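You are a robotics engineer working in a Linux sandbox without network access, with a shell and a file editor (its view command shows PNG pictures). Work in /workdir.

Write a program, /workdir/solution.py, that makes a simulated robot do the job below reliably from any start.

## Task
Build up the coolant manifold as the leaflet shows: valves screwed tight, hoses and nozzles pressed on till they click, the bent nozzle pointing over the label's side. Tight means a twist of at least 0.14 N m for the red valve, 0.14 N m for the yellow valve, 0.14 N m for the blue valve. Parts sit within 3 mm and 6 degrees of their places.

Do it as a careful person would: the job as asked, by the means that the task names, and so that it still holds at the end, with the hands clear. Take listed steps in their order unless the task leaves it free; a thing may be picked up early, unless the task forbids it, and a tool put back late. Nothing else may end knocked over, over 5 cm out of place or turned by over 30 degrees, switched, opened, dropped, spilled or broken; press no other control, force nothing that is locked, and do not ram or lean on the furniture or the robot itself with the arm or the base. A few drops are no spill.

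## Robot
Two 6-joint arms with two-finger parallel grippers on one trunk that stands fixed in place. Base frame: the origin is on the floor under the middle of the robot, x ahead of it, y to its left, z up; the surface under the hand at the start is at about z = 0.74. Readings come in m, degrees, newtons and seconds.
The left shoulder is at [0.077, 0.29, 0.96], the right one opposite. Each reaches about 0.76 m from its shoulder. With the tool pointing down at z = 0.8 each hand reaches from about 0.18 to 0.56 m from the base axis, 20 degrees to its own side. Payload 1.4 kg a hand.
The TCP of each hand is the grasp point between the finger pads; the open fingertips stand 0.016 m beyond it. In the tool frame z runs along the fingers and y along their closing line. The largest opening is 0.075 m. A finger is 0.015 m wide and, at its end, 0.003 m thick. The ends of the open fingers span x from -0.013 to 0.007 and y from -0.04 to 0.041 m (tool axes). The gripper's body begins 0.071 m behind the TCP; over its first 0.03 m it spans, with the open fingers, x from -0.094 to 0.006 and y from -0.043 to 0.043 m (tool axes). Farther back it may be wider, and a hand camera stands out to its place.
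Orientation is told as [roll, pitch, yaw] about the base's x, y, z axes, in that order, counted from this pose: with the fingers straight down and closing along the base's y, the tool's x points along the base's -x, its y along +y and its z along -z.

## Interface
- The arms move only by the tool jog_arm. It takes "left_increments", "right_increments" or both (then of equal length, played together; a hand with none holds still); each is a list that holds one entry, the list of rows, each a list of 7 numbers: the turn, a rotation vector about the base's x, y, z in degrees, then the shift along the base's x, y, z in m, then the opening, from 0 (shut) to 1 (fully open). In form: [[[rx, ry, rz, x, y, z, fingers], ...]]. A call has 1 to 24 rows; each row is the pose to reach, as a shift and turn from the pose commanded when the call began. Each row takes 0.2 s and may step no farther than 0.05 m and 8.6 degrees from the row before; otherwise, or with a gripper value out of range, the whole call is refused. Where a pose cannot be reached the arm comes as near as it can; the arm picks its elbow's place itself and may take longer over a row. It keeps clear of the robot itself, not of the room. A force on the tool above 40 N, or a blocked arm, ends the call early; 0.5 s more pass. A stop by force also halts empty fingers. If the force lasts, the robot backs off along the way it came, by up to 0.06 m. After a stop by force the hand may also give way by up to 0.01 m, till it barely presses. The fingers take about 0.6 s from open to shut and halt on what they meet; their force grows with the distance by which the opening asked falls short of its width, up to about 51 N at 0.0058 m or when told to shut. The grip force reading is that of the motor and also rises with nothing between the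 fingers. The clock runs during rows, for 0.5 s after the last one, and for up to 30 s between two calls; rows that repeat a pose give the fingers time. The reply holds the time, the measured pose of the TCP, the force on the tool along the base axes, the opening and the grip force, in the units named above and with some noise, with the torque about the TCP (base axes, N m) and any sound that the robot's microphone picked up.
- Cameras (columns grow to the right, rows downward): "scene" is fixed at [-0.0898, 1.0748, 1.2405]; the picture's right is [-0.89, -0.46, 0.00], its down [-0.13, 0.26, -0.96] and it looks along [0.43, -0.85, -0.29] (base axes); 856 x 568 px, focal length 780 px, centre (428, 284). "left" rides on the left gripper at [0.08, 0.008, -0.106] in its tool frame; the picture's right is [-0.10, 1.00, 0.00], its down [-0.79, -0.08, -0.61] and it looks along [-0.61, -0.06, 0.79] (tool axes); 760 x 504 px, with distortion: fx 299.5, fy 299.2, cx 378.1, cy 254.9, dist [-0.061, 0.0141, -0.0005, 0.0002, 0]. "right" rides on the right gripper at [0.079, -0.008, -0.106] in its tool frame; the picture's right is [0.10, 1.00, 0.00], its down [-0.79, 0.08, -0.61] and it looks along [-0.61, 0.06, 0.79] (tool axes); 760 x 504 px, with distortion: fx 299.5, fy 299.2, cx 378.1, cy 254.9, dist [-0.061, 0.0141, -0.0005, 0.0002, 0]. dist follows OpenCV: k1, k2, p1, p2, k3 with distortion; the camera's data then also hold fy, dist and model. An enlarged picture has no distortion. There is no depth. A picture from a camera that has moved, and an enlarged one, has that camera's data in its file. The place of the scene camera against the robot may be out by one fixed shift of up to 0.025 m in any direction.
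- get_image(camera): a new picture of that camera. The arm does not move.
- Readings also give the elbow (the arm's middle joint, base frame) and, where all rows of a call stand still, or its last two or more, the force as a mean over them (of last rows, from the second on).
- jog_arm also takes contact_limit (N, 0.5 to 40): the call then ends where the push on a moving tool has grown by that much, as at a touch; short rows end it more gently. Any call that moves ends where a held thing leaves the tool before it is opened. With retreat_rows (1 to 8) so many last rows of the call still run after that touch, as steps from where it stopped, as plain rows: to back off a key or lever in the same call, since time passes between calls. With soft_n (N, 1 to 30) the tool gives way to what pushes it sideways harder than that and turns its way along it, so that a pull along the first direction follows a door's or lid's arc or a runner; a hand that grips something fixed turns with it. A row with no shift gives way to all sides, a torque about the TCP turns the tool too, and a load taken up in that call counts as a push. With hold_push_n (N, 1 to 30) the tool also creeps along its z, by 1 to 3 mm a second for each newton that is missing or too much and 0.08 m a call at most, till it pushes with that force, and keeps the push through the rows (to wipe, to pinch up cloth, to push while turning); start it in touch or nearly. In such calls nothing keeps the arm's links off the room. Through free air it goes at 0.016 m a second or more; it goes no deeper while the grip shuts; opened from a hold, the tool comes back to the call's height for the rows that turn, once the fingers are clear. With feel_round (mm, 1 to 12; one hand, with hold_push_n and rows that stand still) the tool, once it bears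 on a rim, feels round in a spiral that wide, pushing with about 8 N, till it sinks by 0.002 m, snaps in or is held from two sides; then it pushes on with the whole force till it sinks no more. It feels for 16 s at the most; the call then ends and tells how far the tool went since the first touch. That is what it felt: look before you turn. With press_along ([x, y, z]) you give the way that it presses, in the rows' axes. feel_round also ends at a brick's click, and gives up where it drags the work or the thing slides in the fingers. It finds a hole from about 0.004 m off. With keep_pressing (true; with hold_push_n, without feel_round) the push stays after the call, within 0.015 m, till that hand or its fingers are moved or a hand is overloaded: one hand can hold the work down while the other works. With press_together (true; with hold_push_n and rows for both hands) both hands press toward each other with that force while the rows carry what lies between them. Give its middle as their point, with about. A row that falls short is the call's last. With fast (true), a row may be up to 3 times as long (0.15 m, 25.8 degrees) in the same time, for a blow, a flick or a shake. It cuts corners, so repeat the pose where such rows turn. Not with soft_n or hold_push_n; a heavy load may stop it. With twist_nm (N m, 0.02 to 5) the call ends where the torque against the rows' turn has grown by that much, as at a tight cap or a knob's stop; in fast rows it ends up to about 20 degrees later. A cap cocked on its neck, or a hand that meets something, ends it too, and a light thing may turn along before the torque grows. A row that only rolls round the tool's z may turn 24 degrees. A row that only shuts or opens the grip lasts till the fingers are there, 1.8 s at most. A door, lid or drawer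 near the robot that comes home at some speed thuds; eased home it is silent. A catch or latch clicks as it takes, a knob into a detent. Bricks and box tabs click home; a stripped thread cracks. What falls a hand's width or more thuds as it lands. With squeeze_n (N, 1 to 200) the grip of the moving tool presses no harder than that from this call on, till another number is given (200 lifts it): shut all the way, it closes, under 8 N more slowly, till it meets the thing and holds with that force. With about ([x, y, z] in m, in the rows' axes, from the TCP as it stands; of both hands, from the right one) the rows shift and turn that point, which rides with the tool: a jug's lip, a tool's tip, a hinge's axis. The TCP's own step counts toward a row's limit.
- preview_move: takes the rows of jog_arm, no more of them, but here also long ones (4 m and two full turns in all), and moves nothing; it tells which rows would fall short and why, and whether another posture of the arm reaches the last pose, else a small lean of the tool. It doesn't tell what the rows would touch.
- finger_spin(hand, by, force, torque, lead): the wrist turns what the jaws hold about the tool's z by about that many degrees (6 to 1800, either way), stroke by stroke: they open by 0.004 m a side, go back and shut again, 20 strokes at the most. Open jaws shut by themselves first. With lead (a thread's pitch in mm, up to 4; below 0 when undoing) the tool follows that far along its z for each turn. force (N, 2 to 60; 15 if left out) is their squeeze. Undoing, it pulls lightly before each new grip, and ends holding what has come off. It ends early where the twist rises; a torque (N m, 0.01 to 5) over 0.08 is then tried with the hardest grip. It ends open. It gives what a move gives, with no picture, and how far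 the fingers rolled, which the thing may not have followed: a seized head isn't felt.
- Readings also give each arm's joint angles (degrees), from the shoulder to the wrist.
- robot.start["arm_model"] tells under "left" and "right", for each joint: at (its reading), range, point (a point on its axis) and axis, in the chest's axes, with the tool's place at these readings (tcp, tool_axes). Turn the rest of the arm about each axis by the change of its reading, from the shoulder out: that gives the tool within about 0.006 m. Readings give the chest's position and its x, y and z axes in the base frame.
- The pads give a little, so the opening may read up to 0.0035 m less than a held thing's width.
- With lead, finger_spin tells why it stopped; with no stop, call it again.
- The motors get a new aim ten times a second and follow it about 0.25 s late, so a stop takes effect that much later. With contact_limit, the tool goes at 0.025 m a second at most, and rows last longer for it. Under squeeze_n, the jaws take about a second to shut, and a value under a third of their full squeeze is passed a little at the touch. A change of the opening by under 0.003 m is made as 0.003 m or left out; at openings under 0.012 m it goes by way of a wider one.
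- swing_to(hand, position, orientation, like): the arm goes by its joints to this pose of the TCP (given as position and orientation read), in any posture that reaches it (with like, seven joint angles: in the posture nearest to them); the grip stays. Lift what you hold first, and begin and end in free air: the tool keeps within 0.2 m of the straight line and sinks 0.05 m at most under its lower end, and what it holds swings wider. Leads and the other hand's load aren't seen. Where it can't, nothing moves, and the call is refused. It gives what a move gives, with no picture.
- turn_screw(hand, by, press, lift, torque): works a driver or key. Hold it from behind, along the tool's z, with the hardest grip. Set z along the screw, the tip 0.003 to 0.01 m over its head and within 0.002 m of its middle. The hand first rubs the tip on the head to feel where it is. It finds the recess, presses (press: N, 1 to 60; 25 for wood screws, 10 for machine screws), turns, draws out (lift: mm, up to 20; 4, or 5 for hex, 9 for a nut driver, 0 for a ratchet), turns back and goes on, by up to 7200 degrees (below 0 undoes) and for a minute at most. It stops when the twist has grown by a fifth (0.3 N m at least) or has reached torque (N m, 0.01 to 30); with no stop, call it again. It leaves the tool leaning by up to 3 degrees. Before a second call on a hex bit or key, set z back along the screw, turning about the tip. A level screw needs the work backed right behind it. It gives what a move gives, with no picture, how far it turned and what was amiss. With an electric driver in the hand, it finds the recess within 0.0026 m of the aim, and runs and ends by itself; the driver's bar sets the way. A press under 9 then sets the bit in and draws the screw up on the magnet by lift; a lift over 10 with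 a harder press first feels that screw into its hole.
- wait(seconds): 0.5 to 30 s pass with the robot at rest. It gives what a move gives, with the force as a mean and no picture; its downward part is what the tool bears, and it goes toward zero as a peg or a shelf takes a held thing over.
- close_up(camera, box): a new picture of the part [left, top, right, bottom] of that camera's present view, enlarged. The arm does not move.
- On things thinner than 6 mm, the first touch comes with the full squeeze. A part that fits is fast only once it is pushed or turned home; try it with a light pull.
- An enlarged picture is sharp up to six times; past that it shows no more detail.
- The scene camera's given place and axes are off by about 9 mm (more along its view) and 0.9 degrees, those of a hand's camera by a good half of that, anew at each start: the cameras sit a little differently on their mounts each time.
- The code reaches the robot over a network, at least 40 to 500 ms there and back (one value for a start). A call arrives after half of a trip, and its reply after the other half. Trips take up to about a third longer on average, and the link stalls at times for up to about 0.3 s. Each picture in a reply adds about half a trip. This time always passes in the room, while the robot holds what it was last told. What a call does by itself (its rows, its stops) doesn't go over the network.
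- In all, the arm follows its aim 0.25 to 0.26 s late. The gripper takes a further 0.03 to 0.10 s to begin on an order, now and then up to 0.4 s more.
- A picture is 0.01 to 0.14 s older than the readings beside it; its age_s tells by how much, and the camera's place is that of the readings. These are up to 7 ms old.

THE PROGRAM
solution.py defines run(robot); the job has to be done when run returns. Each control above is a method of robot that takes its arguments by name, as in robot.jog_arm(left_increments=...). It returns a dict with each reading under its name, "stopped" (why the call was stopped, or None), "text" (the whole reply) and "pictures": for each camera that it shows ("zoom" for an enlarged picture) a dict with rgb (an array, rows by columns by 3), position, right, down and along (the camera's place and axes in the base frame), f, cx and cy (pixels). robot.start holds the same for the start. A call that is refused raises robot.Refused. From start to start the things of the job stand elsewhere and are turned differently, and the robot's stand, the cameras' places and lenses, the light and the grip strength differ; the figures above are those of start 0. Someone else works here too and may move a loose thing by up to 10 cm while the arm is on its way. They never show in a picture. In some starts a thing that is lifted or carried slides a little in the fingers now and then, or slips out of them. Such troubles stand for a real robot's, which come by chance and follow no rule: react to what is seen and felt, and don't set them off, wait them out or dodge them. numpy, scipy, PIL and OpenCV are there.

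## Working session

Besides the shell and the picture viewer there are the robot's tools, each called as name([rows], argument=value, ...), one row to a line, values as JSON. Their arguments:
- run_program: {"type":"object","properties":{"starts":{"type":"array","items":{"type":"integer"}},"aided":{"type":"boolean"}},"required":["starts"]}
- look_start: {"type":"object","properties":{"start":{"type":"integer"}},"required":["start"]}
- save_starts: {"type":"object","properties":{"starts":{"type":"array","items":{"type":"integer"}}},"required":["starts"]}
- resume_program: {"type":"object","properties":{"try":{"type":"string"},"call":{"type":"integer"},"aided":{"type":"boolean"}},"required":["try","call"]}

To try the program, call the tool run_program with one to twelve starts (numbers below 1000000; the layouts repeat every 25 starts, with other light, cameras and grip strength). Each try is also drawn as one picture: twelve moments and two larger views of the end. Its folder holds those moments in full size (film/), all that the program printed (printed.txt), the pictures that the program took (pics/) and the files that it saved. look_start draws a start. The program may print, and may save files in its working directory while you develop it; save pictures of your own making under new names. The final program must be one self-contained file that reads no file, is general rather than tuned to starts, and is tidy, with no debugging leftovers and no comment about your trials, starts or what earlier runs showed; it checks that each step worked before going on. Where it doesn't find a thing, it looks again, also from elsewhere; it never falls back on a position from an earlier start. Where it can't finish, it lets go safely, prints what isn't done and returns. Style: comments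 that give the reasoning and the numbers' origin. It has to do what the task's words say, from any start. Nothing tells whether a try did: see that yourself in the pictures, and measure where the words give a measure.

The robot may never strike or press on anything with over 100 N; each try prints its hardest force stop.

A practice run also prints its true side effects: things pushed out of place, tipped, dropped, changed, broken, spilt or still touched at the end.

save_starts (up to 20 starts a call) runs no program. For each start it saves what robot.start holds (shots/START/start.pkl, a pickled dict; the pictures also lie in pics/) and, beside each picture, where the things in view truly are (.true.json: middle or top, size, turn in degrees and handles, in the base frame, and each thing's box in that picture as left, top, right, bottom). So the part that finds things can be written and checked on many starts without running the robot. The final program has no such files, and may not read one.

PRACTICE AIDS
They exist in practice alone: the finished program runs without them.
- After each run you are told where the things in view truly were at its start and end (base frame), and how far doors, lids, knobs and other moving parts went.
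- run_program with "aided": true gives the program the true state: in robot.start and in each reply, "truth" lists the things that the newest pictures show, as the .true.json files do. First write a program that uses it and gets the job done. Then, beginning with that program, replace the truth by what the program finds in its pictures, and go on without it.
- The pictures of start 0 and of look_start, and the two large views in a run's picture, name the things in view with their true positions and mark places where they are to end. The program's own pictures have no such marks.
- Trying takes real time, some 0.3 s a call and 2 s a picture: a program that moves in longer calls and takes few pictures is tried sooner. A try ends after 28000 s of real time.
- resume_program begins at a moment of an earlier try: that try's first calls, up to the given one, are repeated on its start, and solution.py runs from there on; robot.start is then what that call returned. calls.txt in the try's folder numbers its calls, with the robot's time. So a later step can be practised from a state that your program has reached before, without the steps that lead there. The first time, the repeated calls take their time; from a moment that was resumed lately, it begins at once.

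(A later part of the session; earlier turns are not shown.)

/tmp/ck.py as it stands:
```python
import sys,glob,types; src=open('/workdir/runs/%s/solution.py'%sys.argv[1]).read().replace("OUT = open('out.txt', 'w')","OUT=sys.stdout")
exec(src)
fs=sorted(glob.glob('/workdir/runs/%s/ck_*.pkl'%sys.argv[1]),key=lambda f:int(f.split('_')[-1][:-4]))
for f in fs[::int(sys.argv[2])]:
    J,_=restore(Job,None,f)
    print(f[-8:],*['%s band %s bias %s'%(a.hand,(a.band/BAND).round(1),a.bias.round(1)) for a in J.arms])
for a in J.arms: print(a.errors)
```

```bash
cd /workdir/dev; sed -n 1,300p hands.py
```

```text
from job import *
#BEGIN

# ---- The steps of the work -----------------------------------------------------------------------------------------------

# A valve counts as tight at this twist (N m) over the arm's own friction: the task's 0.14, and 0.06 for the reading's
# scatter. The fingers' slip at a squeeze of 38 N limits it to about 0.4.
TIGHT = 0.2


class Hands(Eyes):
    """The single steps of the work."""

    def approach(self, kind, plan):
        """Go over a loose part and look at it, till what plan makes of that no longer changes. Gives that choice, and
        whether the last look has shown the part."""
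        choice = plan(self.world, self.arms, kind)
        arm = choice.arm
        for _ in range(3):
            aimed, (outlook, gap) = choice.over, plan_outlook(self.world, kind, choice)
            arm.opening = gap / 0.075
            self.travel(arm, outlook, hold=3)
            measured = self.sight(arm, kind)
            choice = kind in self.world.loose and plan(self.world, [arm], kind, aimed)
            if not choice:
                raise Trouble('the %s lies otherwise than it seemed to' % kind.name)
            if near(choice.over, aimed):
                break
        return choice, measured

    def drag(self, kind):
        """Draw a part that lies too far off, or hard by something, some centimetres toward the robot, under a finger that
        presses on it with 2 N. It is then sought between where rolling and where sliding would have brought it."""
        choice = self.approach(kind, plan_drag)[0]
        arm, tool = choice.arm, choice.tool
        note('drag', kind.name, arm.hand, round(choice.cost, 1), 1000 * choice.pull, 'q', arm.ik(tool)[0].round())
        arm.opening = 0.0
        self.travel(arm, choice.over)
        arm.settle(shifted(tool, 0.012 * UP), tolerance=0.004, tries=2)
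        note('  down', np.round(1000 * arm.miss(tool), 1), arm.force)
        peek(arm, 'down')
        path = np.array([arm.joints(P) for P in [tool, *between(tool, shifted(tool, choice.pull), 0.006)]])
        pressing = path + 2 * yielding(path, np.zeros((len(path), 3)))[0]
        arm.follow([path[0], pressing[0]], hold=1)
        note('  bears', np.round(1000 * arm.miss(tool), 1), arm.force)
        peek(arm, 'on')
        arm.follow(pressing, hold=1)
        note('  pulled', np.round(1000 * arm.miss(tool), 1), arm.force)
        peek(arm, 'pulled')
        arm.line(shifted(arm.tool, 0.045 * UP), hold=1)
        self.note_place(kind, shifted(self.world.loose[kind], 0.7 * choice.pull))
        self.missed[kind] = 0
        if not self.sight(arm, kind):
            self.lost.add(kind)

    def pick(self, kind, plan, limit):
        """Take a loose part by the grasp that plan gives, unless a close look puts its cost well over the limit, and lift
        it; gives the arm that holds it. The fingers come down in stages, each mended from the readings: to 22 mm (a part's
        thickness) over the grasp, to 8 mm, and home."""
        choice, measured = self.approach(kind, plan)
        if choice.cost > limit + 3:
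            self.missed[kind] += 1
            raise Trouble('the %s is harder to take than it seemed' % kind.name)
        arm = choice.arm
        T, tool, over = self.world.loose[kind], choice.tool, choice.over
        note('pick', kind.name, arm.hand, 'cost', round(choice.cost, 1), 'gap', round(choice.gap, 3), 'slant', round(np.degrees(np.arcsin(tool[2, 1]))), 'lean', round(np.degrees(np.arccos(-T[:3, 2] @ tool[:3, 2]))), 'skew', round(norm(rotvec((inv(T) @ choice.gripped)[:3, :3]))), 'q', arm.ik(tool)[0].round())
        arm.opening, way = choice.gap / 0.075, way_in(tool)
        if not near(arm.tool, over):
            self.travel(arm, over)
        # A slanted grasp scoops the part up. The lower finger has to touch it first, and to stay on the bench: if the
        # upper one touches first, the part rolls under it and lifts the soft arm.
        scoop = abs(tool[2, 1]) > 0.15 and is_lying(T)
        tool = shifted(tool, scoop * 0.2 * (choice.gap - choice.width) * np.sign(tool[2, 1]) * tool[:3, 1])
        start = max(0.022, (over[2, 3] - tool[2, 3]) - 0.025)
        for height, tolerance, tries in ((start, 0.002, 3), (0.008, 0.003, 1), (0.0, 0.0013, 2)):
            arm.settle(shifted(tool, height * way), tolerance=tolerance, tries=tries)
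            note('  down', np.round(1000 * arm.miss(shifted(tool, height * way)), 1), self.latest['stopped'] or '', arm.force)
        peek(arm, 'down')
        if norm(arm.miss(tool)) > 0.015:
            self.missed[kind] += 1
            arm.line(over)
            raise Trouble('the fingers do not get down to the %s' % kind.name)
        if scoop:
            arm.play([arm.bearing(tool, np.zeros(3))(1.5)], hold=1)
            note('  bears', np.round(1000 * arm.miss(tool), 1), arm.force)
            for gap in np.arange(choice.gap - 0.004, choice.width - 0.002, -0.004):
                arm.grip(gap)
            peek(arm, 'closing')
        arm.grip(0.0, rows=3, squeeze_n=200)
        note('  shut', arm.gap, choice.width, np.round(1000 * arm.miss(tool), 1), arm.force)
        peek(arm, 'shut')
        # The pads give 1.5 mm; where they are nearer together than that, they have only nipped the part's rim.
        if arm.gap < (choice.width - 0.0027 if scoop and kind.family == 'nozzle' else 0.003):
            arm.grip(choice.gap)
            arm.line(over)
            self.missed[kind] += 1
            if not measured:
                self.lost.add(kind)
            raise Trouble('the fingers missed the %s' % kind.name)
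        arm.load, arm.hold = kind, inv(arm.tool) @ choice.gripped
        arm.hold[1, 3] -= apply(arm.hold, choice.height * UP)[1]
        del self.world.loose[kind]
        arm.line(shifted(arm.tool, 0.06 * UP), step=0.012, hold=2)
        self.check_load(arm)
        peek(arm, 'lifted')
        return arm

    def lay_aside(self, arm):
        """Lay the held part on a free place before the manifold, turned so that it can be taken for fitting. If the hand
        can't lay it flat, one end goes down first. The fingers open only a little till they are off it, so as not to roll
        it."""
        kind = arm.load
        for pitch in (0, -15, 15, -30, 30, -50, 50):
            T = plan_laying(self.world, self.arms, arm, kind, arm.hold, pitch)
            if T is not None:
                break
        else:
            raise Trouble('there is no room to lay the %s down' % kind.name)
        tool = T @ inv(arm.hold)
        note('lay', kind.name, 1000 * apply(T, kind.middle), 'heading', round(np.degrees(np.arctan2(T[1, 2], T[0, 2]))), 'q', arm.ik(tool)[0].round())
        self.travel(arm, shifted(tool, 0.035 * UP), hold=1)
        for height in (0.012, 0.005, 0.001):
            arm.settle(shifted(tool, height * UP), tolerance=0.001, tries=1)
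        note('  laid', np.round(1000 * arm.miss(tool), 1), arm.force)
        arm.relax()
        self.check_load(arm)
        self.note_place(kind, settled(kind, arm.tool @ arm.hold))
        arm.load, self.missed[kind] = None, 0
        self.laid[kind] += 1
        arm.grip(arm.gap + 0.007, rows=2)
        arm.opening = min(1.0, (arm.gap + 0.010) / 0.075)
        arm.line(shifted(arm.tool, 0.045 * way_in(arm.tool)), step=0.012)

    def put(self, arm):
        """Set the held part into its port or onto its ball, see that it has gone in, and let it stand there; a nozzle is
        pressed home at once. The mouths take about 1.5 mm of error, so the aim is renewed from 12 and from 4 mm over
        them."""
        kind = arm.load
        self.feel(arm, arm.look(apply(arm.tool @ arm.hold, kind.points), 0.008))
        cost, turn = fitting(self.world, arm, kind, inv(arm.hold)[None])
        note('put', kind.name, cost, turn)
        if not np.isfinite(cost[0]):
            raise Trouble('the %s cannot be fitted as it is held' % kind.name)
        M, seat = self.world.manifold, seat_of(kind) @ about_z(turn[0])
        mouth, rest, arm.clicked = DEPTHS[kind.family], RESTS[kind.family], False
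        short, back = 0.0, -unit((M @ seat @ inv(arm.hold))[:3, 2] * [1, 1, 0])

        def goal(height):
            return shifted(M @ seat @ inv(arm.hold), height * UP + short * back)

        def go(height, **options):
            arm.settle(goal(height), point=arm.hold[:3, 3], **options)
            self.check_load(arm)
            note('  at %.0f' % (1000 * height), 1000 * error(), arm.force, 'click' * arm.clicked)

        def error():
            return (arm.tool @ arm.hold - M @ seat)[:3, 3]

        self.travel(arm, goal(mouth + 0.028), hold=1)
        go(mouth + 0.012, tolerance=0.003, tries=2)
        M = self.aim(arm, M)
        # A picture is least sure along its line of sight, so that is the way along which further tries are spread.
        for short in np.array([0.6 * (kind.family != 'valve'), 1.8, 3.0, -1.0, 1.0, -2.2]) / 1000:
            go(mouth + 0.004, tolerance=0.001, tries=3)
            M = self.aim(arm, M)
            for _ in range(3):
                go(mouth + 0.0015, tolerance=0.0009, tries=2)
                if norm((error() - short * back)[:2]) < 0.0012:
                    break
            for height in np.linspace(mouth, rest - 0.002, 4 if kind.family == 'hose' else 3)[1:]:
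                go(height, tolerance=0.0005, tries=1)
            # Friction may hold the soft arm up before the part is down; a few newtons settle that.
            for force in (2, 4):
                if error()[2] > rest + 0.0015:
                    press = arm.bearing(goal(rest), arm.hold[:3, 3])
                    arm.play([press(force)] * 2 + [press(0.5)], hold=1)
                    note('  nudged', force, 1000 * error(), arm.force, 'click' * arm.clicked)
            M = self.aim(arm, M, apart=False)
            off = error()
            note('  in?', 1000 * off)
            # On the rim it stands 4 mm or more higher than when it is in; beside the seat it is over 5 mm off.
            if arm.clicked or off[2] < rest + 0.0025 and norm(off[:2]) < 0.005:
                if kind.family == 'nozzle':
                    self.press(arm, M @ seat)
                return self.let_go(arm, M, kind.round)
            arm.line(shifted(arm.tool, (mouth + 0.005 - off[2]) * UP), hold=1)
        arm.line(shifted(arm.tool, 0.03 * UP))
        raise Trouble('the %s does not go onto its seat' % kind.name)

    def let_go(self, arm, M, judge=True):
        """Let go of a part on its seat, and judge it if it has clicked."""
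        kind, turn = arm.load, turn_of(inv(M) @ arm.tool @ arm.hold)
        if arm.clicked and kind.family != 'valve':
            self.fast.add(kind)
        self.world.placed[kind] = seat_of(kind) @ about_z(turn) if kind in self.fast else resting(kind, turn)
        self.last_seen[kind], arm.load = apply(arm.tool @ arm.hold, kind.middle), None
        arm.relax()
        arm.grip(TOP_GAP, rows=2)
        if judge and kind in self.fast:
            self.gauge(arm, kind, M)
            self.approve(arm, kind)

    def approve(self, arm, kind, metres=0.0018, degrees=2.5):
        """A part is done if it has clicked, and was seen to sit and to point right. What is left of the task's 3 mm and
        6 degrees is for the picture's error."""
        T = self.world.placed[kind]
        sits, points = (T - seat_of(kind))[2, 3] < metres, kind.round or abs(off_turn(kind, turn_of(T))) < degrees
        if kind in self.fast and sits and points:
            self.world.built[kind] = seat_of(kind) @ about_z(turn_of(self.world.placed.pop(kind)))
            self.withdraw(arm)
        return kind in self.world.built

    def withdraw(self, arm):
        """Take the open fingers off a standing part; 55 mm is more than any part stands up between them."""
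        arm.line(shifted(arm.tool, 0.055 * way_out(arm.tool)), step=0.012)

    def straddle(self, arm, kind, G, M):
        """Bring the open fingers round a standing part, to the grasp G in its frame. The part is measured on the way and
        there; gives the manifold's pose as this arm sees it."""
        def goal():
            return M @ shifted(seat_of(kind), (self.world.placed[kind] - seat_of(kind))[2, 3] * UP) @ G

        if not near(arm.tool, goal(), 0.03, 35):
            for other in self.arms:
                if norm((other.tool - goal())[:3, 3]) < 0.05:
                    self.withdraw(other)
            out = way_out(goal()) * (kind.length - G[2, 3] + 0.025)
            arm.opening = WIDE_GAP / 0.075
            self.travel(arm, shifted(goal(), out), hold=3)
            M = self.gauge(arm, kind, M)
            arm.opening = TOP_GAP / 0.075
            arm.settle(shifted(goal(), 0.5 * out), tolerance=0.003, tries=2)
        arm.line(goal(), step=0.01, hold=2)
        if arm.miss(goal())[2] > 0.012:
            self.withdraw(arm)
            raise Trouble('a finger has come down on the %s' % kind.name)
        return self.gauge(arm, kind, M)

    def nearest_arm(self, kind):
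        place = apply(self.world.manifold, seat_of(kind)[:3, 3])
        return min(self.arms, key=lambda arm: norm(arm.tool[:3, 3] - place))

    def screw(self, kind):
        """Turn a valve down stroke by stroke, till the fingers slip on it under a twist over the one asked for, and it is
        seen to be down. A leaning hand can't roll about the valve's axis, so all joints carry it round."""
        plan = plan_screwing(self.world, self.arms, kind, self.nearest_arm(kind))
        if not plan:
            raise Trouble('there is no room to turn the %s' % kind.name)
        arm, lean, first, last = plan
        note('screw', kind.name, arm.hand, lean, first, last)
        M, seat = self.world.manifold, seat_of(kind)

        def height():
            return (self.world.placed[kind] - seat)[2, 3]

        def facing():
            return turn_of(inv(M) @ arm.tool @ pose(DOWN))

        def hold(heading):
            return grasp(heading, lean, TOP_HOLDS['valve'], across=-0.006)

        def sweep(to, below=0.0, **options):
            """Turn the hand about the valve to this heading; gives the twist that it meets there."""
            nonlocal heading
            headings = np.linspace(heading, to, 2 + int(abs(to - heading) / 7.8))[1:]
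            tool = M @ shifted(seat, (height() - below) * UP) @ hold(headings)
            heading = to if arm.follow(arm.ik(tool)[0], **options) else facing()
            return arm.twist((M @ seat)[:3, 3])

        def stroke(free, squeeze):
            """One stroke, pressing 1.5 mm down so that the thread takes; whether it ended tight. Slipping fingers walk off
            the valve, so within 1.2 mm of home the twist is read every 35 degrees. It has to be high twice running."""
            sweep(first, hold=1)
            arm.opening, high, options = 0.0, 0, dict(first=2, squeeze_n=squeeze)
            while heading > last + 5 and high < 2:
                leg = min(heading - last, 15 if high else max(35, 360 * (height() - 0.0012) / PITCH))
                twist = sweep(heading - leg, 0.0015, hold=1, **options) - free
                note('  leg', round(leg), round(twist, 2), arm.gap, arm.force, 1000 * (arm.tool - M @ seat @ grasp(heading, lean, TOP_HOLDS['valve'] + height(), across=-0.006))[:3, 3])
                if arm.gap < 0.012:
                    break
                high, options = high + 1 if twist > TIGHT else 0, {}
                self.world.placed[kind][2, 3] -= np.clip(height(), 0, PITCH * leg / 360)
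            arm.grip(VALVE_GAP)
            return high == 2

        heading = gauged = np.clip(facing(), last + 30, first - 30)
        M = self.straddle(arm, kind, hold(heading), M)
        # What the open hand meets is the joints' friction. The squeeze (N) goes up only if the valve won't come tight.
        free = np.clip(sweep(heading - 25, hold=1), 0, 0.15)
        note('  free', round(free, 2))
        for squeeze in (38, 38, 45, 50, 50):
            tight = any(stroke(free, squeeze) for _ in range(2 + int(height() / PITCH * 360 / (first - last))))
            sweep(gauged, hold=2)
            M = self.gauge(arm, kind, M)
            if tight and height() < 0.0015:
                self.world.built[kind] = seat
                del self.world.placed[kind]
                return self.withdraw(arm)
            self.world.placed[kind][2, 3] = seat[2, 3] + np.clip(height(), 0, 0.006)
        raise Trouble('the %s does not come tight' % kind.name)
```

```bash
cd /workdir/dev; sed -n 300,522p hands.py; cat dbg.py y2.py ck.py
```

```text
        raise Trouble('the %s does not come tight' % kind.name)

    def press(self, arm, seat):
        """Press the held part down in ever harder pulses, up to the task's 30 N, till it clicks; a hose needs more than a
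        nozzle. If it never clicks, a pull of 6 N tells whether it is fast all the same: a loose part comes up with the
        hand. A nozzle gives to a pull by some millimetres, so it gets a last push after that."""
        kind, point = arm.load, arm.hold[:3, 3]
        before = apply(arm.tool, point)
        press = arm.bearing(pose(arm.tool[:3, :3], arm.tool[:3, 3] + (seat[:3, 3] - before) * [1, 1, 0]), point)
        for force in (14, 18, 22, 26, 30)[kind.family == 'hose':]:
            arm.play([press(force)] * 3 + [press(1)])
            note('  pressed', force, 1000 * (apply(arm.tool, point) - before), arm.force, 'click' * arm.clicked, arm.gap)
            self.check_load(arm)
            if arm.clicked or kind in self.fast:
                return
            if seat[2, 3] - apply(arm.tool, point)[2] > 0.008:
                break
        low = apply(arm.tool, point)[2]
        arm.play([press(0), press(-3), press(-6)], hold=2, step=0.02)
        note('  pulled', round(1000 * (apply(arm.tool, point)[2] - low), 1), arm.force, self.latest['stopped'] or '', arm.gap)
        self.check_load(arm)
        if apply(arm.tool, point)[2] - low > 0.006:
            self.world.placed.pop(kind, None)
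            arm.line(shifted(arm.tool, 0.02 * UP), hold=2)
            raise Trouble('the %s came off at a light pull' % kind.name)
        arm.play([press(0)] + [press(18)] * 3 + [press(1)])
        self.fast.add(kind)

    def press_from_above(self, kind):
        """Take a part that stands on its ball from above, turn it to point as it should, and press it home. A long turn
        takes several grips."""
        M, height = self.world.manifold, TOP_HOLDS[kind.family]
        for _ in range(6):
            plan = plan_pressing(self.world, self.arms, kind, turn_of(self.world.placed[kind]), self.nearest_arm(kind))
            if not plan:
                break
            arm, lean, start, low, high = plan
            note('above', kind.name, arm.hand, lean, start, low, high)
            M = self.straddle(arm, kind, grasp(start, lean, height, 0.007), M)
            if self.approve(arm, kind):
                return
            T = self.world.placed[kind]
            turn = 0.0 if kind.round else np.clip(-off_turn(kind, turn_of(T)), low - start, high - start)
            upright = M @ pose(p=T[:3, 3])
            arm.settle(upright @ grasp(start, lean, height, 0.007), tolerance=0.0012, tries=3)
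            arm.load, arm.hold, arm.clicked = kind, inv(arm.tool) @ upright @ about_z(turn_of(T)), False
            arm.grip(0.0, rows=3, squeeze_n=200)
            note('  shut', arm.gap, 'turn', round(turn, 1), 1000 * arm.miss(upright @ grasp(start, lean, height, 0.007)))
            self.check_load(arm)
            if abs(turn) > 1:
                tool = upright @ about_z(np.linspace(0, turn, 2 + int(abs(turn) / 7))[1:]) @ inv(upright) @ arm.tool
                arm.follow(arm.ik(shifted(tool, -0.001 * UP))[0], hold=2)
            if kind not in self.fast or (T - seat_of(kind))[2, 3] > 0.001:
                self.press(arm, M @ seat_of(kind))
            self.let_go(arm, M)
            if kind in self.world.built:
                return
        raise Trouble('the %s does not come to sit and point right' % kind.name)


# ---- The job -------------------------------------------------------------------------------------------------------------

# A part takes two to six steps, and a few more for each time that it is moved or slips. This many mean it won't work.
TRIES = 30
# A grasp that costs more than this is so slanted or so shallow that the part may squirt out of the closing fingers.
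RISKY = 15


class Job(Hands):
    """The order of the work, and what to do when a step fails."""

    def move_aside(self, kind):
        """Take the part in whatever way is safest, and lay it down where it is easy to take for fitting. If that is risky
        or has failed, it is only drawn a little way into the open. Over 0.63 m from both shoulders even a poor drag will
        do, as a miss might push the part out of reach."""
        choice, drag = plan_any(self.world, self.arms, kind), plan_drag(self.world, self.arms, kind)
        far = min(norm((self.last_seen[kind] - shoulder)[:2]) for shoulder in SHOULDER.values()) > 0.63
        limit = np.clip(drag.cost + 5, RISKY - 2, RISKY + 5 if far else np.inf) - 5 * self.missed[kind] if drag else np.inf
        note('aside', kind.name, choice and round(choice.cost, 1), drag and round(drag.cost, 1))
        if drag and (not choice or choice.cost > limit):
            self.drag(kind)
        else:
            self.lay_aside(self.pick(kind, plan_any, limit))

    def make_room(self, kind, place):
        """Move the loose part that lies nearest to this place, other than this kind; 0.16 m is the length of the hand."""
        distances = {other: norm(apply(T, other.middle) - place) for other, T in self.world.loose.items()}
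        for other in sorted(distances, key=distances.get):
            if other is not kind and distances[other] < 0.16 and plan_any(self.world, self.arms, other):
                return self.move_aside(other)
        raise Trouble('no hand can get at the %s' % kind.name)

    def seat_blocked(self, kind):
        """Whether no hand has room at this part's seat, at any lean at which the part can be taken off the bench."""
        costs = [lean_costs(self.world, arm, kind, HOLDS[kind.family][0] / 1000) for arm in self.arms]
        return np.isinf(np.array(costs)[:, LEANS > kind.tilt - 40]).all()

    def pick_early(self):
        """Fetch, while that is still easy, one part that the parts fitted before it would put out of reach."""
        waiting = [kind for kind in KINDS if kind not in self.world.built]
        for n, kind in enumerate(waiting):
            if n and kind in self.world.loose:
                later = self.world.supposing(built={other: seat_of(other) for other in waiting[:n]})
                now, then = plan_any(self.world, self.arms, kind), plan_any(later, self.arms, kind)
                if now and (not then or then.cost > now.cost + 3):
                    note('early', kind.name, now.cost, then and then.cost)
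                    self.move_aside(kind)
                    return True
        return False

    def advance(self, kind, tries):
        """One step toward having this part fast, from wherever it is now."""
        world = self.world
        for arm in self.arms:
            if arm.load:
                return self.lay_aside(arm)
        for other in KINDS:
            if other in self.lost and (other is kind or not self.vain[other]):
                return self.search(other)
        if kind in world.placed:
            return self.screw(kind) if kind.family == 'valve' else self.press_from_above(kind)
        if tries < 4 and kind in COLUMNS[0]:
            for _ in range(4):
                if not self.pick_early():
                    break
        # A risky grasp for fitting is taken only once laying the part down has not helped.
        direct, limit = plan_direct(world, self.arms, kind), RISKY + 12 * self.laid[kind] - 5 * self.missed[kind]
        note('next', kind.name, direct and round(direct.cost, 1), limit)
        if direct and direct.cost < limit:
            self.put(self.pick(kind, plan_direct, limit))
        elif not (plan_any(world, self.arms, kind) or plan_drag(world, self.arms, kind)):
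            self.make_room(kind, self.last_seen[kind])
        elif self.seat_blocked(kind):
            self.make_room(kind, apply(world.manifold, seat_of(kind)[:3, 3]) - [0.08, 0, 0])
        else:
            self.move_aside(kind)

    def fit_part(self, kind):
        """Work on a part till it is done. A step that could not even begin may rest on a false reading of where the
        part is, so it is sought anew. The third such step ends the work, as does a search in vain from all places."""
        idle = 0
        for tries in range(TRIES):
            if kind in self.world.built or idle == 3 or self.vain[kind] >= len(ELSEWHERE):
                break
            clock = self.latest['time']
            try:
                self.advance(kind, tries)
            except Trouble as trouble:
                print('Trying again: %s.' % trouble)
                note('TROUBLE', trouble)
                if self.latest['time'] == clock:
                    idle += 1
                    self.lost.add(kind)
            checkpoint(self, '%03d' % STATE['n'])
        if kind not in self.world.built:
            raise Trouble('the %s could not be fitted' % kind.name)

    def inspect(self, kind):
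        """A last look at a nozzle, with the fingertips 45 mm over it. If a later step has moved it, it no longer counts as
        done; as this is a second measurement of a part that has passed, it is given more of the tolerance."""
        tools = self.world.manifold @ seat_of(kind) @ grasp(np.arange(-40, 41, 20.0), 20.0, 0.05, 0.06)
        arm = max(self.arms, key=lambda arm: arm.ik(tools)[1].max() + 10 * (arm is self.nearest_arm(kind)))
        arm.opening = 1.0
        self.travel(arm, tools[arm.ik(tools)[1].argmax()], hold=3)
        self.world.placed[kind] = self.world.built.pop(kind)
        self.gauge(arm, kind, self.world.manifold)
        self.approve(arm, kind, 0.003, 4.2)

    def build(self):
        """The leaflet's order: valves, hoses, nozzles. A nozzle in its place vouches for all that is under it. Mending one
        may brush its neighbour, so the last looks go round till all three have passed in a row."""
        for kind in KINDS:
            self.fit_part(kind)
        passed = 0
        for kind in 4 * NOZZLES:
            try:
                self.inspect(kind)
            except Trouble as trouble:
                print('At the last look: %s.' % trouble)
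                note('TROUBLE', trouble)
            passed = passed + 1 if kind in self.world.built else 1
            self.fit_part(kind)
            if passed == len(NOZZLES):
                break

    def free_hand(self, arm):
        """Lay a held part down; where no place is found, lower it as far as there is room and let go of it there. Fingers
        that stand round a part on its seat are opened and taken off it."""
        if arm.load:
            try:
                return self.lay_aside(arm)
            except Trouble as trouble:
                print('While laying a part down: %s.' % trouble)
        if arm.load:
            tools = shifted(arm.tool, np.outer(np.arange(0, 0.5, 0.004), -UP))
            room = self.world.clearance(arm, tools, np.vstack([hand_balls(arm.gap), balls_of(arm.load, arm.hold)]))
            arm.line(tools[max(0, (room > 0).argmin() - 1)], hold=1)
        elif not any(norm(arm.tool[:3, 3] - self.last_seen[kind]) < 0.05 for kind in self.world.placed):
            return
        arm.load = None
        arm.grip(TOP_GAP, rows=2)
        self.withdraw(arm)

    def wind_up(self):
        """However far the work has got: leave the hands empty and clear of it, and say what is not done."""
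        for step, arm in itertools.product((self.free_hand, self.park), self.arms):
            try:
                step(arm)
            except Trouble as trouble:
                print('While taking the %s hand away: %s.' % (arm.hand, trouble))
        undone = [kind.name for kind in KINDS if kind not in self.world.built]
        print('Not done: the %s.' % ', the '.join(undone) if undone else 'All nine parts are fitted and checked.')


def run(robot):
    job = Job(robot)
    try:
        job.survey()
        job.build()
    except Exception as trouble:  # Whatever has gone wrong, the hands still have to let go and get clear.
        print('The work ends early: %s.' % trouble)
        note(traceback.format_exc())
    job.wind_up()
#BEGIN
import os, sys, io, traceback, pickle, time
np.set_printoptions(precision=2, suppress=True, linewidth=200)
OUT = open('out.txt', 'w'); STATE = dict(n=0, t=0.0, pics=0)
def note(*a):
    print('[%d %.0fs]' % (STATE['n'], STATE['t']), *a, file=OUT); OUT.flush()
def show(tag, view, items, hidden=None):
    img = view.rgb.astype('u1').copy()
    if hidden is not None:
        img[cv2.morphologyEx(hidden, cv2.MORPH_GRADIENT, np.ones((2, 2), 'u1')) > 0] = (255, 255, 255)
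    for body, X in items: overlay(view, body, X, hidden, img)
    cv2.putText(img, '%d %s' % (STATE['n'], tag), (8, 24), 0, 0.8, (255, 255, 0), 2)
    cv2.imwrite('v%03d_%s.jpg' % (STATE['n'], tag), img[..., ::-1])
    pickle.dump(dict(hand=view.arm.hand, gap=view.gap, way=view.way, read=view.read, jpg=cv2.imencode('.jpg', view.rgb.astype('u1'), [cv2.IMWRITE_JPEG_QUALITY, 97])[1], f=view.f, centre=view.centre, dist=view.dist,
                     items=[X for _, X in items], errors=view.arm.errors), open('d%03d_%s.pkl' % (STATE['n'], tag), 'wb'))
def peek(arm, tag):
    if not STATE.get('peek') or tag in ('bears', 'lifted'): return
    c = arm.robot.start['pictures'].get('scene') or STATE['scene']
    P = apply(inv(camera_pose(c)), arm.tool[:3, 3]); u, v = P[:2] / P[2] * c['f'] + [c['cx'], c['cy']]
    a = arm.robot.close_up(camera='scene', box=[int(u - 71), int(v - 52), int(u + 71), int(v + 42)])['pictures']['zoom']['rgb']
    b = arm.look(arm.tool[None, :3, 3], 0.035).rgb.astype('u1')
    img = np.hstack([cv2.resize(a, (760, 504)), cv2.resize(b, (760, 504))]); cv2.putText(img, '%d %s' % (STATE['n'], tag), (8, 24), 0, 0.8, (255, 255, 0), 2)
    cv2.imwrite('p%03d_%s.jpg' % (STATE['n'], tag), img[..., ::-1])
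def lag(arm, command, reply):
    d = departure(fk(arm.hand, arm.read)[0], fk(arm.hand, command)[0])
    print(STATE['n'], arm.hand, round(1000 * np.linalg.norm(d[3:]), 1), round(np.degrees(np.linalg.norm(d[:3])), 1), int(bool(reply['stopped'])), *(command - arm.read).round(2), *arm.read.round(1), file=LAGS); LAGS.flush()
LAGS = open('lags.txt', 'w')
class Rec:
    def __init__(s, robot): s.robot, s.start, s.Refused = robot, robot.start, robot.Refused; s.log = open('replies.txt', 'w')
    def __getattr__(s, name):
        f = getattr(s.robot, name)
        def g(**k):
            r = f(**k)
            if name != 'preview_move': STATE['n'] += 1
            STATE['t'] = r.get('time', STATE['t'])
            print('###', STATE['n'], name, {a: b for a, b in k.items() if 'increments' not in a}, '\n', r.get('text'), file=s.log); s.log.flush()
            return r
        return g
class P(pickle.Pickler):
    def persistent_id(s, o):
        if isinstance(o, Kind): return ('kind', KINDS.index(o))
        if isinstance(o, np.ndarray) and o.ndim == 3 and o.shape == (320, 560, 4) and os.path.exists('votes.npy') and STATE.get('votes') == float(o.sum()): return ('votes', os.path.abspath('votes.npy'))
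        if isinstance(o, Rec): return ('robot', 0)
        if isinstance(o, np.ndarray) and o.ndim == 3 and o.size > 300000 and o.shape[2] != 4: return ('none', 0)
def checkpoint(job, name, **extra):
    import gzip
    if not os.path.exists('votes.npy'): np.save('votes.npy', job.world.clutter.votes); STATE['votes'] = float(job.world.clutter.votes.sum())
    d, job.world.clutter.distances = job.world.clutter.distances, None
    with gzip.open('ck_%s.pkl' % name, 'wb', 1) as f:
        P(f).dump(dict(state=dict(STATE), job=job.__dict__, **extra))
    job.world.clutter.distances = d
def restore(cls, robot, path):
    class U(pickle.Unpickler):
        def persistent_load(s, i): return KINDS[i[1]] if i[0] == 'kind' else robot if i[0] == 'robot' else np.load(os.path.dirname(path) + '/votes.npy') if i[0] == 'votes' else None
        def find_class(s, m, n): return globals()[n] if n in globals() and not m.startswith(('numpy', 'builtins')) else super().find_class(m, n)
    import gzip
    d = U(gzip.open(path, 'rb')).load(); STATE.update(d.pop('state'))
    job = cls.__new__(cls); job.__dict__.update(d.pop('job'))
    job.world.clutter.distances = None; job.world.clutter.grid = Clutter().grid
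    return job, d
import types
_m = types.ModuleType('devsol'); sys.modules['devsol'] = _m
for _n, _c in list(globals().items()):
    if isinstance(_c, type) and _c.__module__ == __name__: _c.__module__ = 'devsol'; setattr(_m, _n, _c)
real_run = run
def run(robot):
    try: go(Rec(robot))
    except Exception: note(traceback.format_exc())
def resume(robot):
    t=robot.start['time']; path=None
    for run_ in open('/workdir/dev/resume.txt').read().split():
        for line in open('/workdir/runs/%s/calls.txt'%run_):
            w=line.split()
            if w[0].isdigit() and abs(float(w[1])-t)<0.11 and os.path.exists('/workdir/runs/%s/ck_%03d.pkl'%(run_,int(w[0]))): path='/workdir/runs/%s/ck_%03d.pkl'%(run_,int(w[0]))
    note('resume',t,path)
    J=restore(Job,robot,path)[0]; J.world.__dict__.setdefault('blocked',[]); J.__dict__.setdefault('missed',dict.fromkeys(KINDS,0)); J.__dict__.setdefault('vain',dict.fromkeys(KINDS,0)); return J
def truth(arm,name):
    r=arm.robot.get_image(camera=arm.hand)
    t=r.get('truth'); t=t.get('things',t) if isinstance(t,dict) else t
    note('   TRUTH',[(x['centre'],x['yaw'],x.get('tilt')) for x in t if name in x['name']])
def go(robot):
    if robot.start['time']>1: J=resume(robot)
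    else: J=Job(robot); J.survey(); checkpoint(J,'%03d'%STATE['n']); import resource; note('rss',resource.getrusage(resource.RUSAGE_SELF).ru_maxrss//1024)
    try: J.build()
    finally: J.wind_up()
"""Load the present build and a checkpoint, for planning offline."""
import os,sys
os.chdir('/tmp')
exec(compile(open('/workdir/solution.py').read(),'solution.py','exec'))
def load(run,n): return restore(Job,None,'/workdir/runs/%s/ck_%03d.pkl'%(run,n))[0]
```

```bash
cd /workdir/dev; sed -n 46,98p job.py; cat vis.py
```

```text
class Eyes:
    """Moving the arms about the bench, and measuring with their cameras."""

    def __init__(self, robot):
        self.latest = dict(robot.start)
        self.arms = []
        self.arms += [Arm(robot, hand, self.latest, self.arms) for hand in SIDE]
        self.calibration = Calibration(self.arms)
        self.world = World(self.calibration)
        self.last_seen, self.lost, self.fast = {}, set(KINDS), set()
        # For each part, how often it has been laid aside, missed or found too hard to take, and sought in vain.
        self.laid, self.missed, self.vain = (dict.fromkeys(KINDS, 0) for _ in range(3))

    def route(self, arm, q):
        """A way to q with room for the hand and its load; empty fingers may be anywhere between shut and open."""
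        balls = [padded(hand_balls(gap)) for gap in ([arm.gap] if arm.load else {0.01, arm.gap, arm.opening * 0.075})]
        return self.world.route(arm, q, np.vstack(balls + ([balls_of(arm.load, arm.hold)] if arm.load else [])))

    def park(self, arm):
        home = PARK * [SIDE[arm.hand], 1, 1, 1, 1, 1]
        if np.abs(arm.q - home).max() > 12:
            arm.follow(self.route(arm, home) if self.calibration.place is not None else [home])

    def travel(self, arm, T, hold=2):
        """Go to this pose round all that is known to be in the way, with the other arm parked. A part is carried at 0.15 m
        a second, so that it won't roll far if it slips. Friction leaves a free arm under 10 mm short; one that stays 20 mm
        off after three goes has met something."""
        self.park(self.arms[arm is self.arms[0]])
        q = arm.joints(T)
        for metres, degrees in ((0.007, 2), (0.012, 3.5), (0.02, 6)):
            arm.follow(self.route(arm, q), hold=hold, step=0.03 if arm.load else 0.045)
            self.check_load(arm)
            if near(arm.tool, arm.fk(q), metres, degrees):
                return
            note('travel missed', arm.q - q, arm.force)
            arm.anchored = False
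        self.world.blocked.append(T)
        arm.follow(self.world.rise(arm, arm.q, hand_balls(arm.gap)))
        raise Trouble('the %s arm does not get through' % arm.hand)

    def check_load(self, arm):
        """Every part is 6 mm thick or more wherever it is held, so shut fingers are empty."""
        if arm.load and arm.gap < 0.003:
            kind, arm.load = arm.load, None
            self.last_seen[kind] = arm.tool[:3, 3]
            self.lose(kind, 'is not in the fingers')

    def lose(self, kind, how):
        """The part has to be sought; till it is found, its old place still counts as taken."""
        self.lost.add(kind)
        self.fast.discard(kind)
from kin import *
#BEGIN

# ---- Pictures, and fitting outlines to them ------------------------------------------------------------------------------


def chroma(rgb):
    """Red and blue against green, in logarithms: shade leaves these alone, and a camera's colour cast only shifts them."""
    logs = np.log(rgb + 4.0)
    return logs[..., 0] - logs[..., 1], logs[..., 2] - logs[..., 1]


def likeness(rgb, colour, cast):
    """How much pixels look like a colour, from 0 to 1. Each range of hue and strength spans what that material shows from
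    shadow to highlight, and fades out toward its neighbours."""
    u, v = chroma(rgb)
    u, v = u - cast[0], v - cast[1]
    hue, strength = np.degrees(np.arctan2(v, u)), np.hypot(u, v)
    green = -(0.86 * u + 0.51 * v)
    if colour == 'red':
        return ramp(hue, -40, -28) * ramp(hue, 30, 15) * ramp(strength, 0.2, 0.5)
    if colour == 'yellow':
        return ramp(hue, -115, -100) * ramp(hue, -58, -68) * ramp(strength, 0.35, 0.7)
    if colour == 'brass':
        return ramp(hue, -115, -100) * ramp(hue, -40, -52) * ramp(strength, 0.35, 0.7)
    if colour == 'blue':
        return ramp(hue, 85, 105) * ramp(hue, 170, 150) * ramp(strength, 0.15, 0.35)
    if colour == 'wood':
        return ramp(hue, -76, -68) * ramp(hue, -28, -38) * ramp(strength, 0.15, 0.3) * ramp(strength, 1.3, 1.0)
    if colour == 'bench':
        return ramp(green, 0.09, 0.16) * ramp(np.abs(0.51 * u - 0.86 * v), 0.22, 0.12)
    return ramp(green, 0.18, 0.10) * ramp(strength, 0.28, 0.16)  # grey


def colour_cast(rgb):
    """A camera's cast, told by the green bench, which fills most of a hand's view and has a chroma of (-0.2, -0.12)."""
    smooth = cv2.blur(rgb.astype(np.float32), (3, 3))[::2, ::2]
    u, v = chroma(smooth)
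    green = (u < -0.08) & (u > -0.45) & (v < -0.03) & (v > -0.4) & (smooth[..., 1] > 70)
    return np.array([np.median(u[green]) + 0.2, np.median(v[green]) + 0.12])


class Picture:
    """A picture with its lens (OpenCV's model), and maps of its colours that are made when first needed."""

    def __init__(self, data, cast):
        self.rgb = data['rgb']
        self.smooth = cv2.GaussianBlur(self.rgb.astype(np.float32), (0, 0), 0.7)
        self.size = np.array(self.rgb.shape[1::-1])
        self.f = np.array([data['f'], data.get('fy', data['f'])])
        self.centre = np.array([data['cx'], data['cy']]) - 0.5
        self.dist = data.get('dist')
        self.cast = cast
        self.maps = {}

    def project(self, P):
        xy = P[..., :2] / np.maximum(P[..., 2:], 0.005)
        if self.dist is not None:
            k1, k2, p1, p2, _ = self.dist
            x, y = xy[..., 0], xy[..., 1]
            r2 = np.minimum(x * x + y * y, 3.0)
            s = 1 + k1 * r2 + k2 * r2 * r2
            xy = np.stack([x * s + 2 * p1 * x * y + p2 * (r2 + 2 * x * x),
                           y * s + 2 * p2 * x * y + p1 * (r2 + 2 * y * y)], -1)
        return xy * self.f + self.centre

    def ray(self, uv):
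        """The inverse of project, at a depth of 1."""
        uv = np.asarray(uv, float)
        xy = (uv - self.centre) / self.f
        for _ in range(6):
            P = np.concatenate([xy, np.ones_like(xy[..., :1])], -1)
            xy = xy + (uv - self.project(P)) / self.f
        return P

    def inside(self, uv, border=0):
        return ((uv >= border) & (uv <= self.size - 1 - border)).all(-1)

    def map(self, colour):
        if colour not in self.maps:
            self.maps[colour] = likeness(self.smooth, colour, self.cast).astype(np.float32)
        return self.maps[colour]

    @property
    def bench_level(self):
        """The bench's brightness, against which dark and bright things are told in any light."""
        return np.median(self.smooth[::4, ::4, 1][self.map('bench')[::4, ::4] > 0.5].tolist() or [120])


def sample(image, uv):
    uv = uv.astype(np.float32)
    return cv2.remap(image, uv[..., 0], uv[..., 1], cv2.INTER_LINEAR, borderMode=cv2.BORDER_REPLICATE)


def lathe(profile_mm, n=32):
    """Points round z for a profile of (height, radius). A body is a list of such convex pieces, each with its colour, or
    None where it only hides things. The radius is grown so that the polygon is as wide as the circle, on average."""
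    a = np.arange(n) * 2 * np.pi / n
    z, r = np.array(profile_mm, float).T / 1000
    r = r[:, None] * (1 + (1 - np.cos(np.pi / n)) * 2 / 3)
    return np.stack(np.broadcast_arrays(r * np.cos(a), r * np.sin(a), z[:, None]), -1).reshape(-1, 3)


def block(x, y, z):
    return np.array([[a, b, c] for a in x for b in y for c in z], float) / 1000


def placed(body, T):
    return [(apply(T, points), colour) for points, colour in body]


def draw(mask, uv, value=1):
    hull = cv2.convexHull(np.clip(uv, -4000, 4000).astype(np.float32))
    cv2.fillConvexPoly(mask, np.round(hull * 8).astype(np.int32), value, shift=3)


def grown(mask, pixels):
    return cv2.dilate(mask, cv2.getStructuringElement(cv2.MORPH_ELLIPSE, (2 * round(pixels) + 1,) * 2))


def silhouette(picture, body, X):
    mask = np.zeros(picture.rgb.shape[:2], np.uint8)
    for points, _ in body:
        P = apply(X, points)
        P = P[P[:, 2] > 0.01]
        if len(P) > 3:
            draw(mask, picture.project(P))
    return mask


def outline(picture, body, X, hidden):
    """Some 260 points on the body's visible outline, in its own frame, with their outward normals in the picture and their
    colours. A piece's rim counts only where just outside it there is neither the body nor a hidden pixel."""
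    rims = []
    mask = silhouette(picture, body, X)
    for points, colour in body:
        P = apply(X, points)
        if colour is None or P[:, 2].min() < 0.02:
            continue
        order = cv2.convexHull((P[:, :2] / P[:, 2:]).astype(np.float32), returnPoints=False).ravel()
        ring = points[np.append(order, order[0])]
        run = np.append(0, np.cumsum(norm(np.diff(picture.project(apply(X, ring)), axis=0), axis=1)))
        rims.append((ring, run, colour))
    spacing = max(2.0, min(8.0, sum(run[-1] for _, run, _ in rims) / 260))
    found = [np.zeros((0, 3)), np.zeros((0, 2)), np.zeros(0, 'U6')]
    for ring, run, colour in rims:
        at = np.arange(0.5 * spacing, run[-1], spacing)[:, None] + [0, -1, 1]
        P = np.stack([np.interp(at, run, ring[:, k], period=run[-1]) for k in range(3)], -1)
        uv = picture.project(apply(X, P.reshape(-1, 3))).reshape(-1, 3, 2)
        along = unit(uv[:, 2] - uv[:, 1] + 1e-9)
        normal = np.stack([along[:, 1], -along[:, 0]], -1)
        keep = picture.inside(uv[:, 0], 4)
        x, y = np.clip(np.round(uv[:, 0] + 2.2 * normal), 0, picture.size - 1).astype(int).T
        keep &= (mask[y, x] == 0) & (hidden[y, x] == 0)
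        new = P[keep, 0], normal[keep], np.full(keep.sum(), colour, 'U6')
        found = [np.concatenate(pair) for pair in zip(found, new)]
    return found


def find_edges(picture, uv, normal, colours, reach, per_mm):
    """For each outline point: how far along its normal the best edge lies, within reach pixels, and how sure that is. A
    good edge has the part's colour within 2 mm inside it, and not just outside it."""
    deep = int(np.clip(2 * per_mm, 3, 20))
    steps = np.arange(-reach - deep - 1, reach + deep + 2)
    line = uv[:, None] + steps[:, None] * normal[:, None]
    along = normal[:, None, ::-1] * [1, -1]
    rgb = sum(sample(picture.smooth, line + k * along) for k in (-1, 0, 1)) / 3
    # Grain grows with the root of the brightness, so slopes of that root count alike in light and shade.
    root = np.sqrt(rgb + 10)
    slope = norm(np.roll(root, -1, 1) - np.roll(root, 1, 1), axis=2)
    same = np.zeros(line.shape[:2])
    for colour in set(colours):
        same[colours == colour] = likeness(rgb[colours == colour], colour, picture.cast)

    def at(values, offset):
        return values[:, deep + 1 + offset:][:, :2 * reach + 1]

    def most(values, offsets):
        return np.maximum.reduce([at(values, k) for k in offsets])

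    before, here, after = at(slope, -1), at(slope, 0), at(slope, 1)
    sharp = np.maximum(here - np.minimum(at(slope, -3), at(slope, 3)), 0)
    coloured = (np.minimum(here / 1.2, 1 + here / 20) * (0.03 + most(same, range(-deep, -1)))
                * (1 - 0.93 * at(same, 3)))
    # Shadows and steel are grey, too. So a grey part's edge has to be sharp, with no other edge close outside it.
    plain = (np.minimum(sharp / 0.5, 1 + sharp / 20) * (0.25 + 0.75 * most(same, range(-deep, -1)))
             * (1 - 0.5 * at(same, 3)))
    if deep > 5:
        plain *= 1 - 0.6 * ramp(most(slope, range(4, deep * 2 // 3 + 1)), 0.3, 0.7)
    score = np.where((colours == 'grey')[:, None], plain, coloured)
    score *= (here >= before) & (here >= after) & (here > 0.2)
    offsets = np.arange(-reach, reach + 1)
    score *= np.exp(-0.75 * (offsets / reach) ** 2)
    best = score.argmax(1)
    rows = np.arange(len(best))
    # A parabola through the slope's peak places the edge between pixels.
    a, b, c = before[rows, best], here[rows, best], after[rows, best]
    shift = offsets[best] + np.clip(0.5 * (a - c) / np.minimum(a - 2 * b + c, -1e-6), -0.5, 0.5)
    return shift, np.minimum(score[rows, best] * 2.5, 1.0)


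def edge_terms(picture, body, X, hidden, reach):
    """For each outline point: how it moves with the six freedoms of the pose, how far it should, and its weight."""
    points, normal, colours = outline(picture, body, X, hidden)
    if not len(points):
        return np.zeros((0, 6)), np.zeros(0), np.zeros(0)
    uv = picture.project(apply(X, points))
    per_mm = picture.f[0] / np.median(apply(X, points)[:, 2]) / 1000
    shift, weight = find_edges(picture, uv, normal, colours, reach, per_mm)
    motions = [np.cross(axis, points) for axis in np.eye(3)] + list(np.eye(3))
    J = np.stack([((picture.project(apply(X, points + 1e-6 * m)) - uv) * normal).sum(1) / 1e-6 for m in motions], 1)
    return J, shift, weight


def fit(picture, hidden, body, X, covariance, reaches, X0=None):
    """Move the body from X till its outline lies on the picture's edges, seeking these within each of the reaches in
    turn. X0 (or X) is believed within this covariance, and stray edges count ever less (Geman-McClure weights).
    Gives the pose, its covariance, and the share of the outline that lies within 1.3 pixels of a sure edge."""
    X0 = X if X0 is None else X0
    prior = inv(covariance)
    for reach in reaches:
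        J, shift, weight = edge_terms(picture, body, X, hidden, reach)
        step, off = np.zeros(6), departure(X0, X)
        for scale in (reach, reach / 2, max(reach / 4, 0.7), max(reach / 6, 0.6)):
            w = weight / (1 + ((shift - J @ step) / scale) ** 2) ** 2 / max(2.0, reach / 2) ** 2
            H = (J.T * w) @ J + prior
            step = np.linalg.solve(H, (J.T * w) @ shift - prior @ off)
        X = nudge(X, step)
    good = (np.abs(shift - J @ step) < 1.3) & (weight > 0.3)
    return X, inv(H), good.sum() / max(len(good), 20)
#END
def overlay(picture,body,X,hidden=None,img=None,reach=3):
    hidden=np.zeros(picture.rgb.shape[:2],'u1') if hidden is None else hidden
    img=picture.rgb.astype('u1').copy() if img is None else img
    P,n,c=outline(picture,body,X,hidden)
    if not len(P): return img
    uv=picture.project(apply(X,P)); s,w=find_edges(picture,uv,n,c,reach,picture.f[0]/np.median(apply(X,P)[:,2])/1000)
    for a,b,ww in zip(uv,s,w): cv2.circle(img,tuple(np.round(a*8).astype(int)),10,(0,255,255) if abs(b)<1.3 and ww>.3 else (255,0,255),-1,shift=3)
    return img
```

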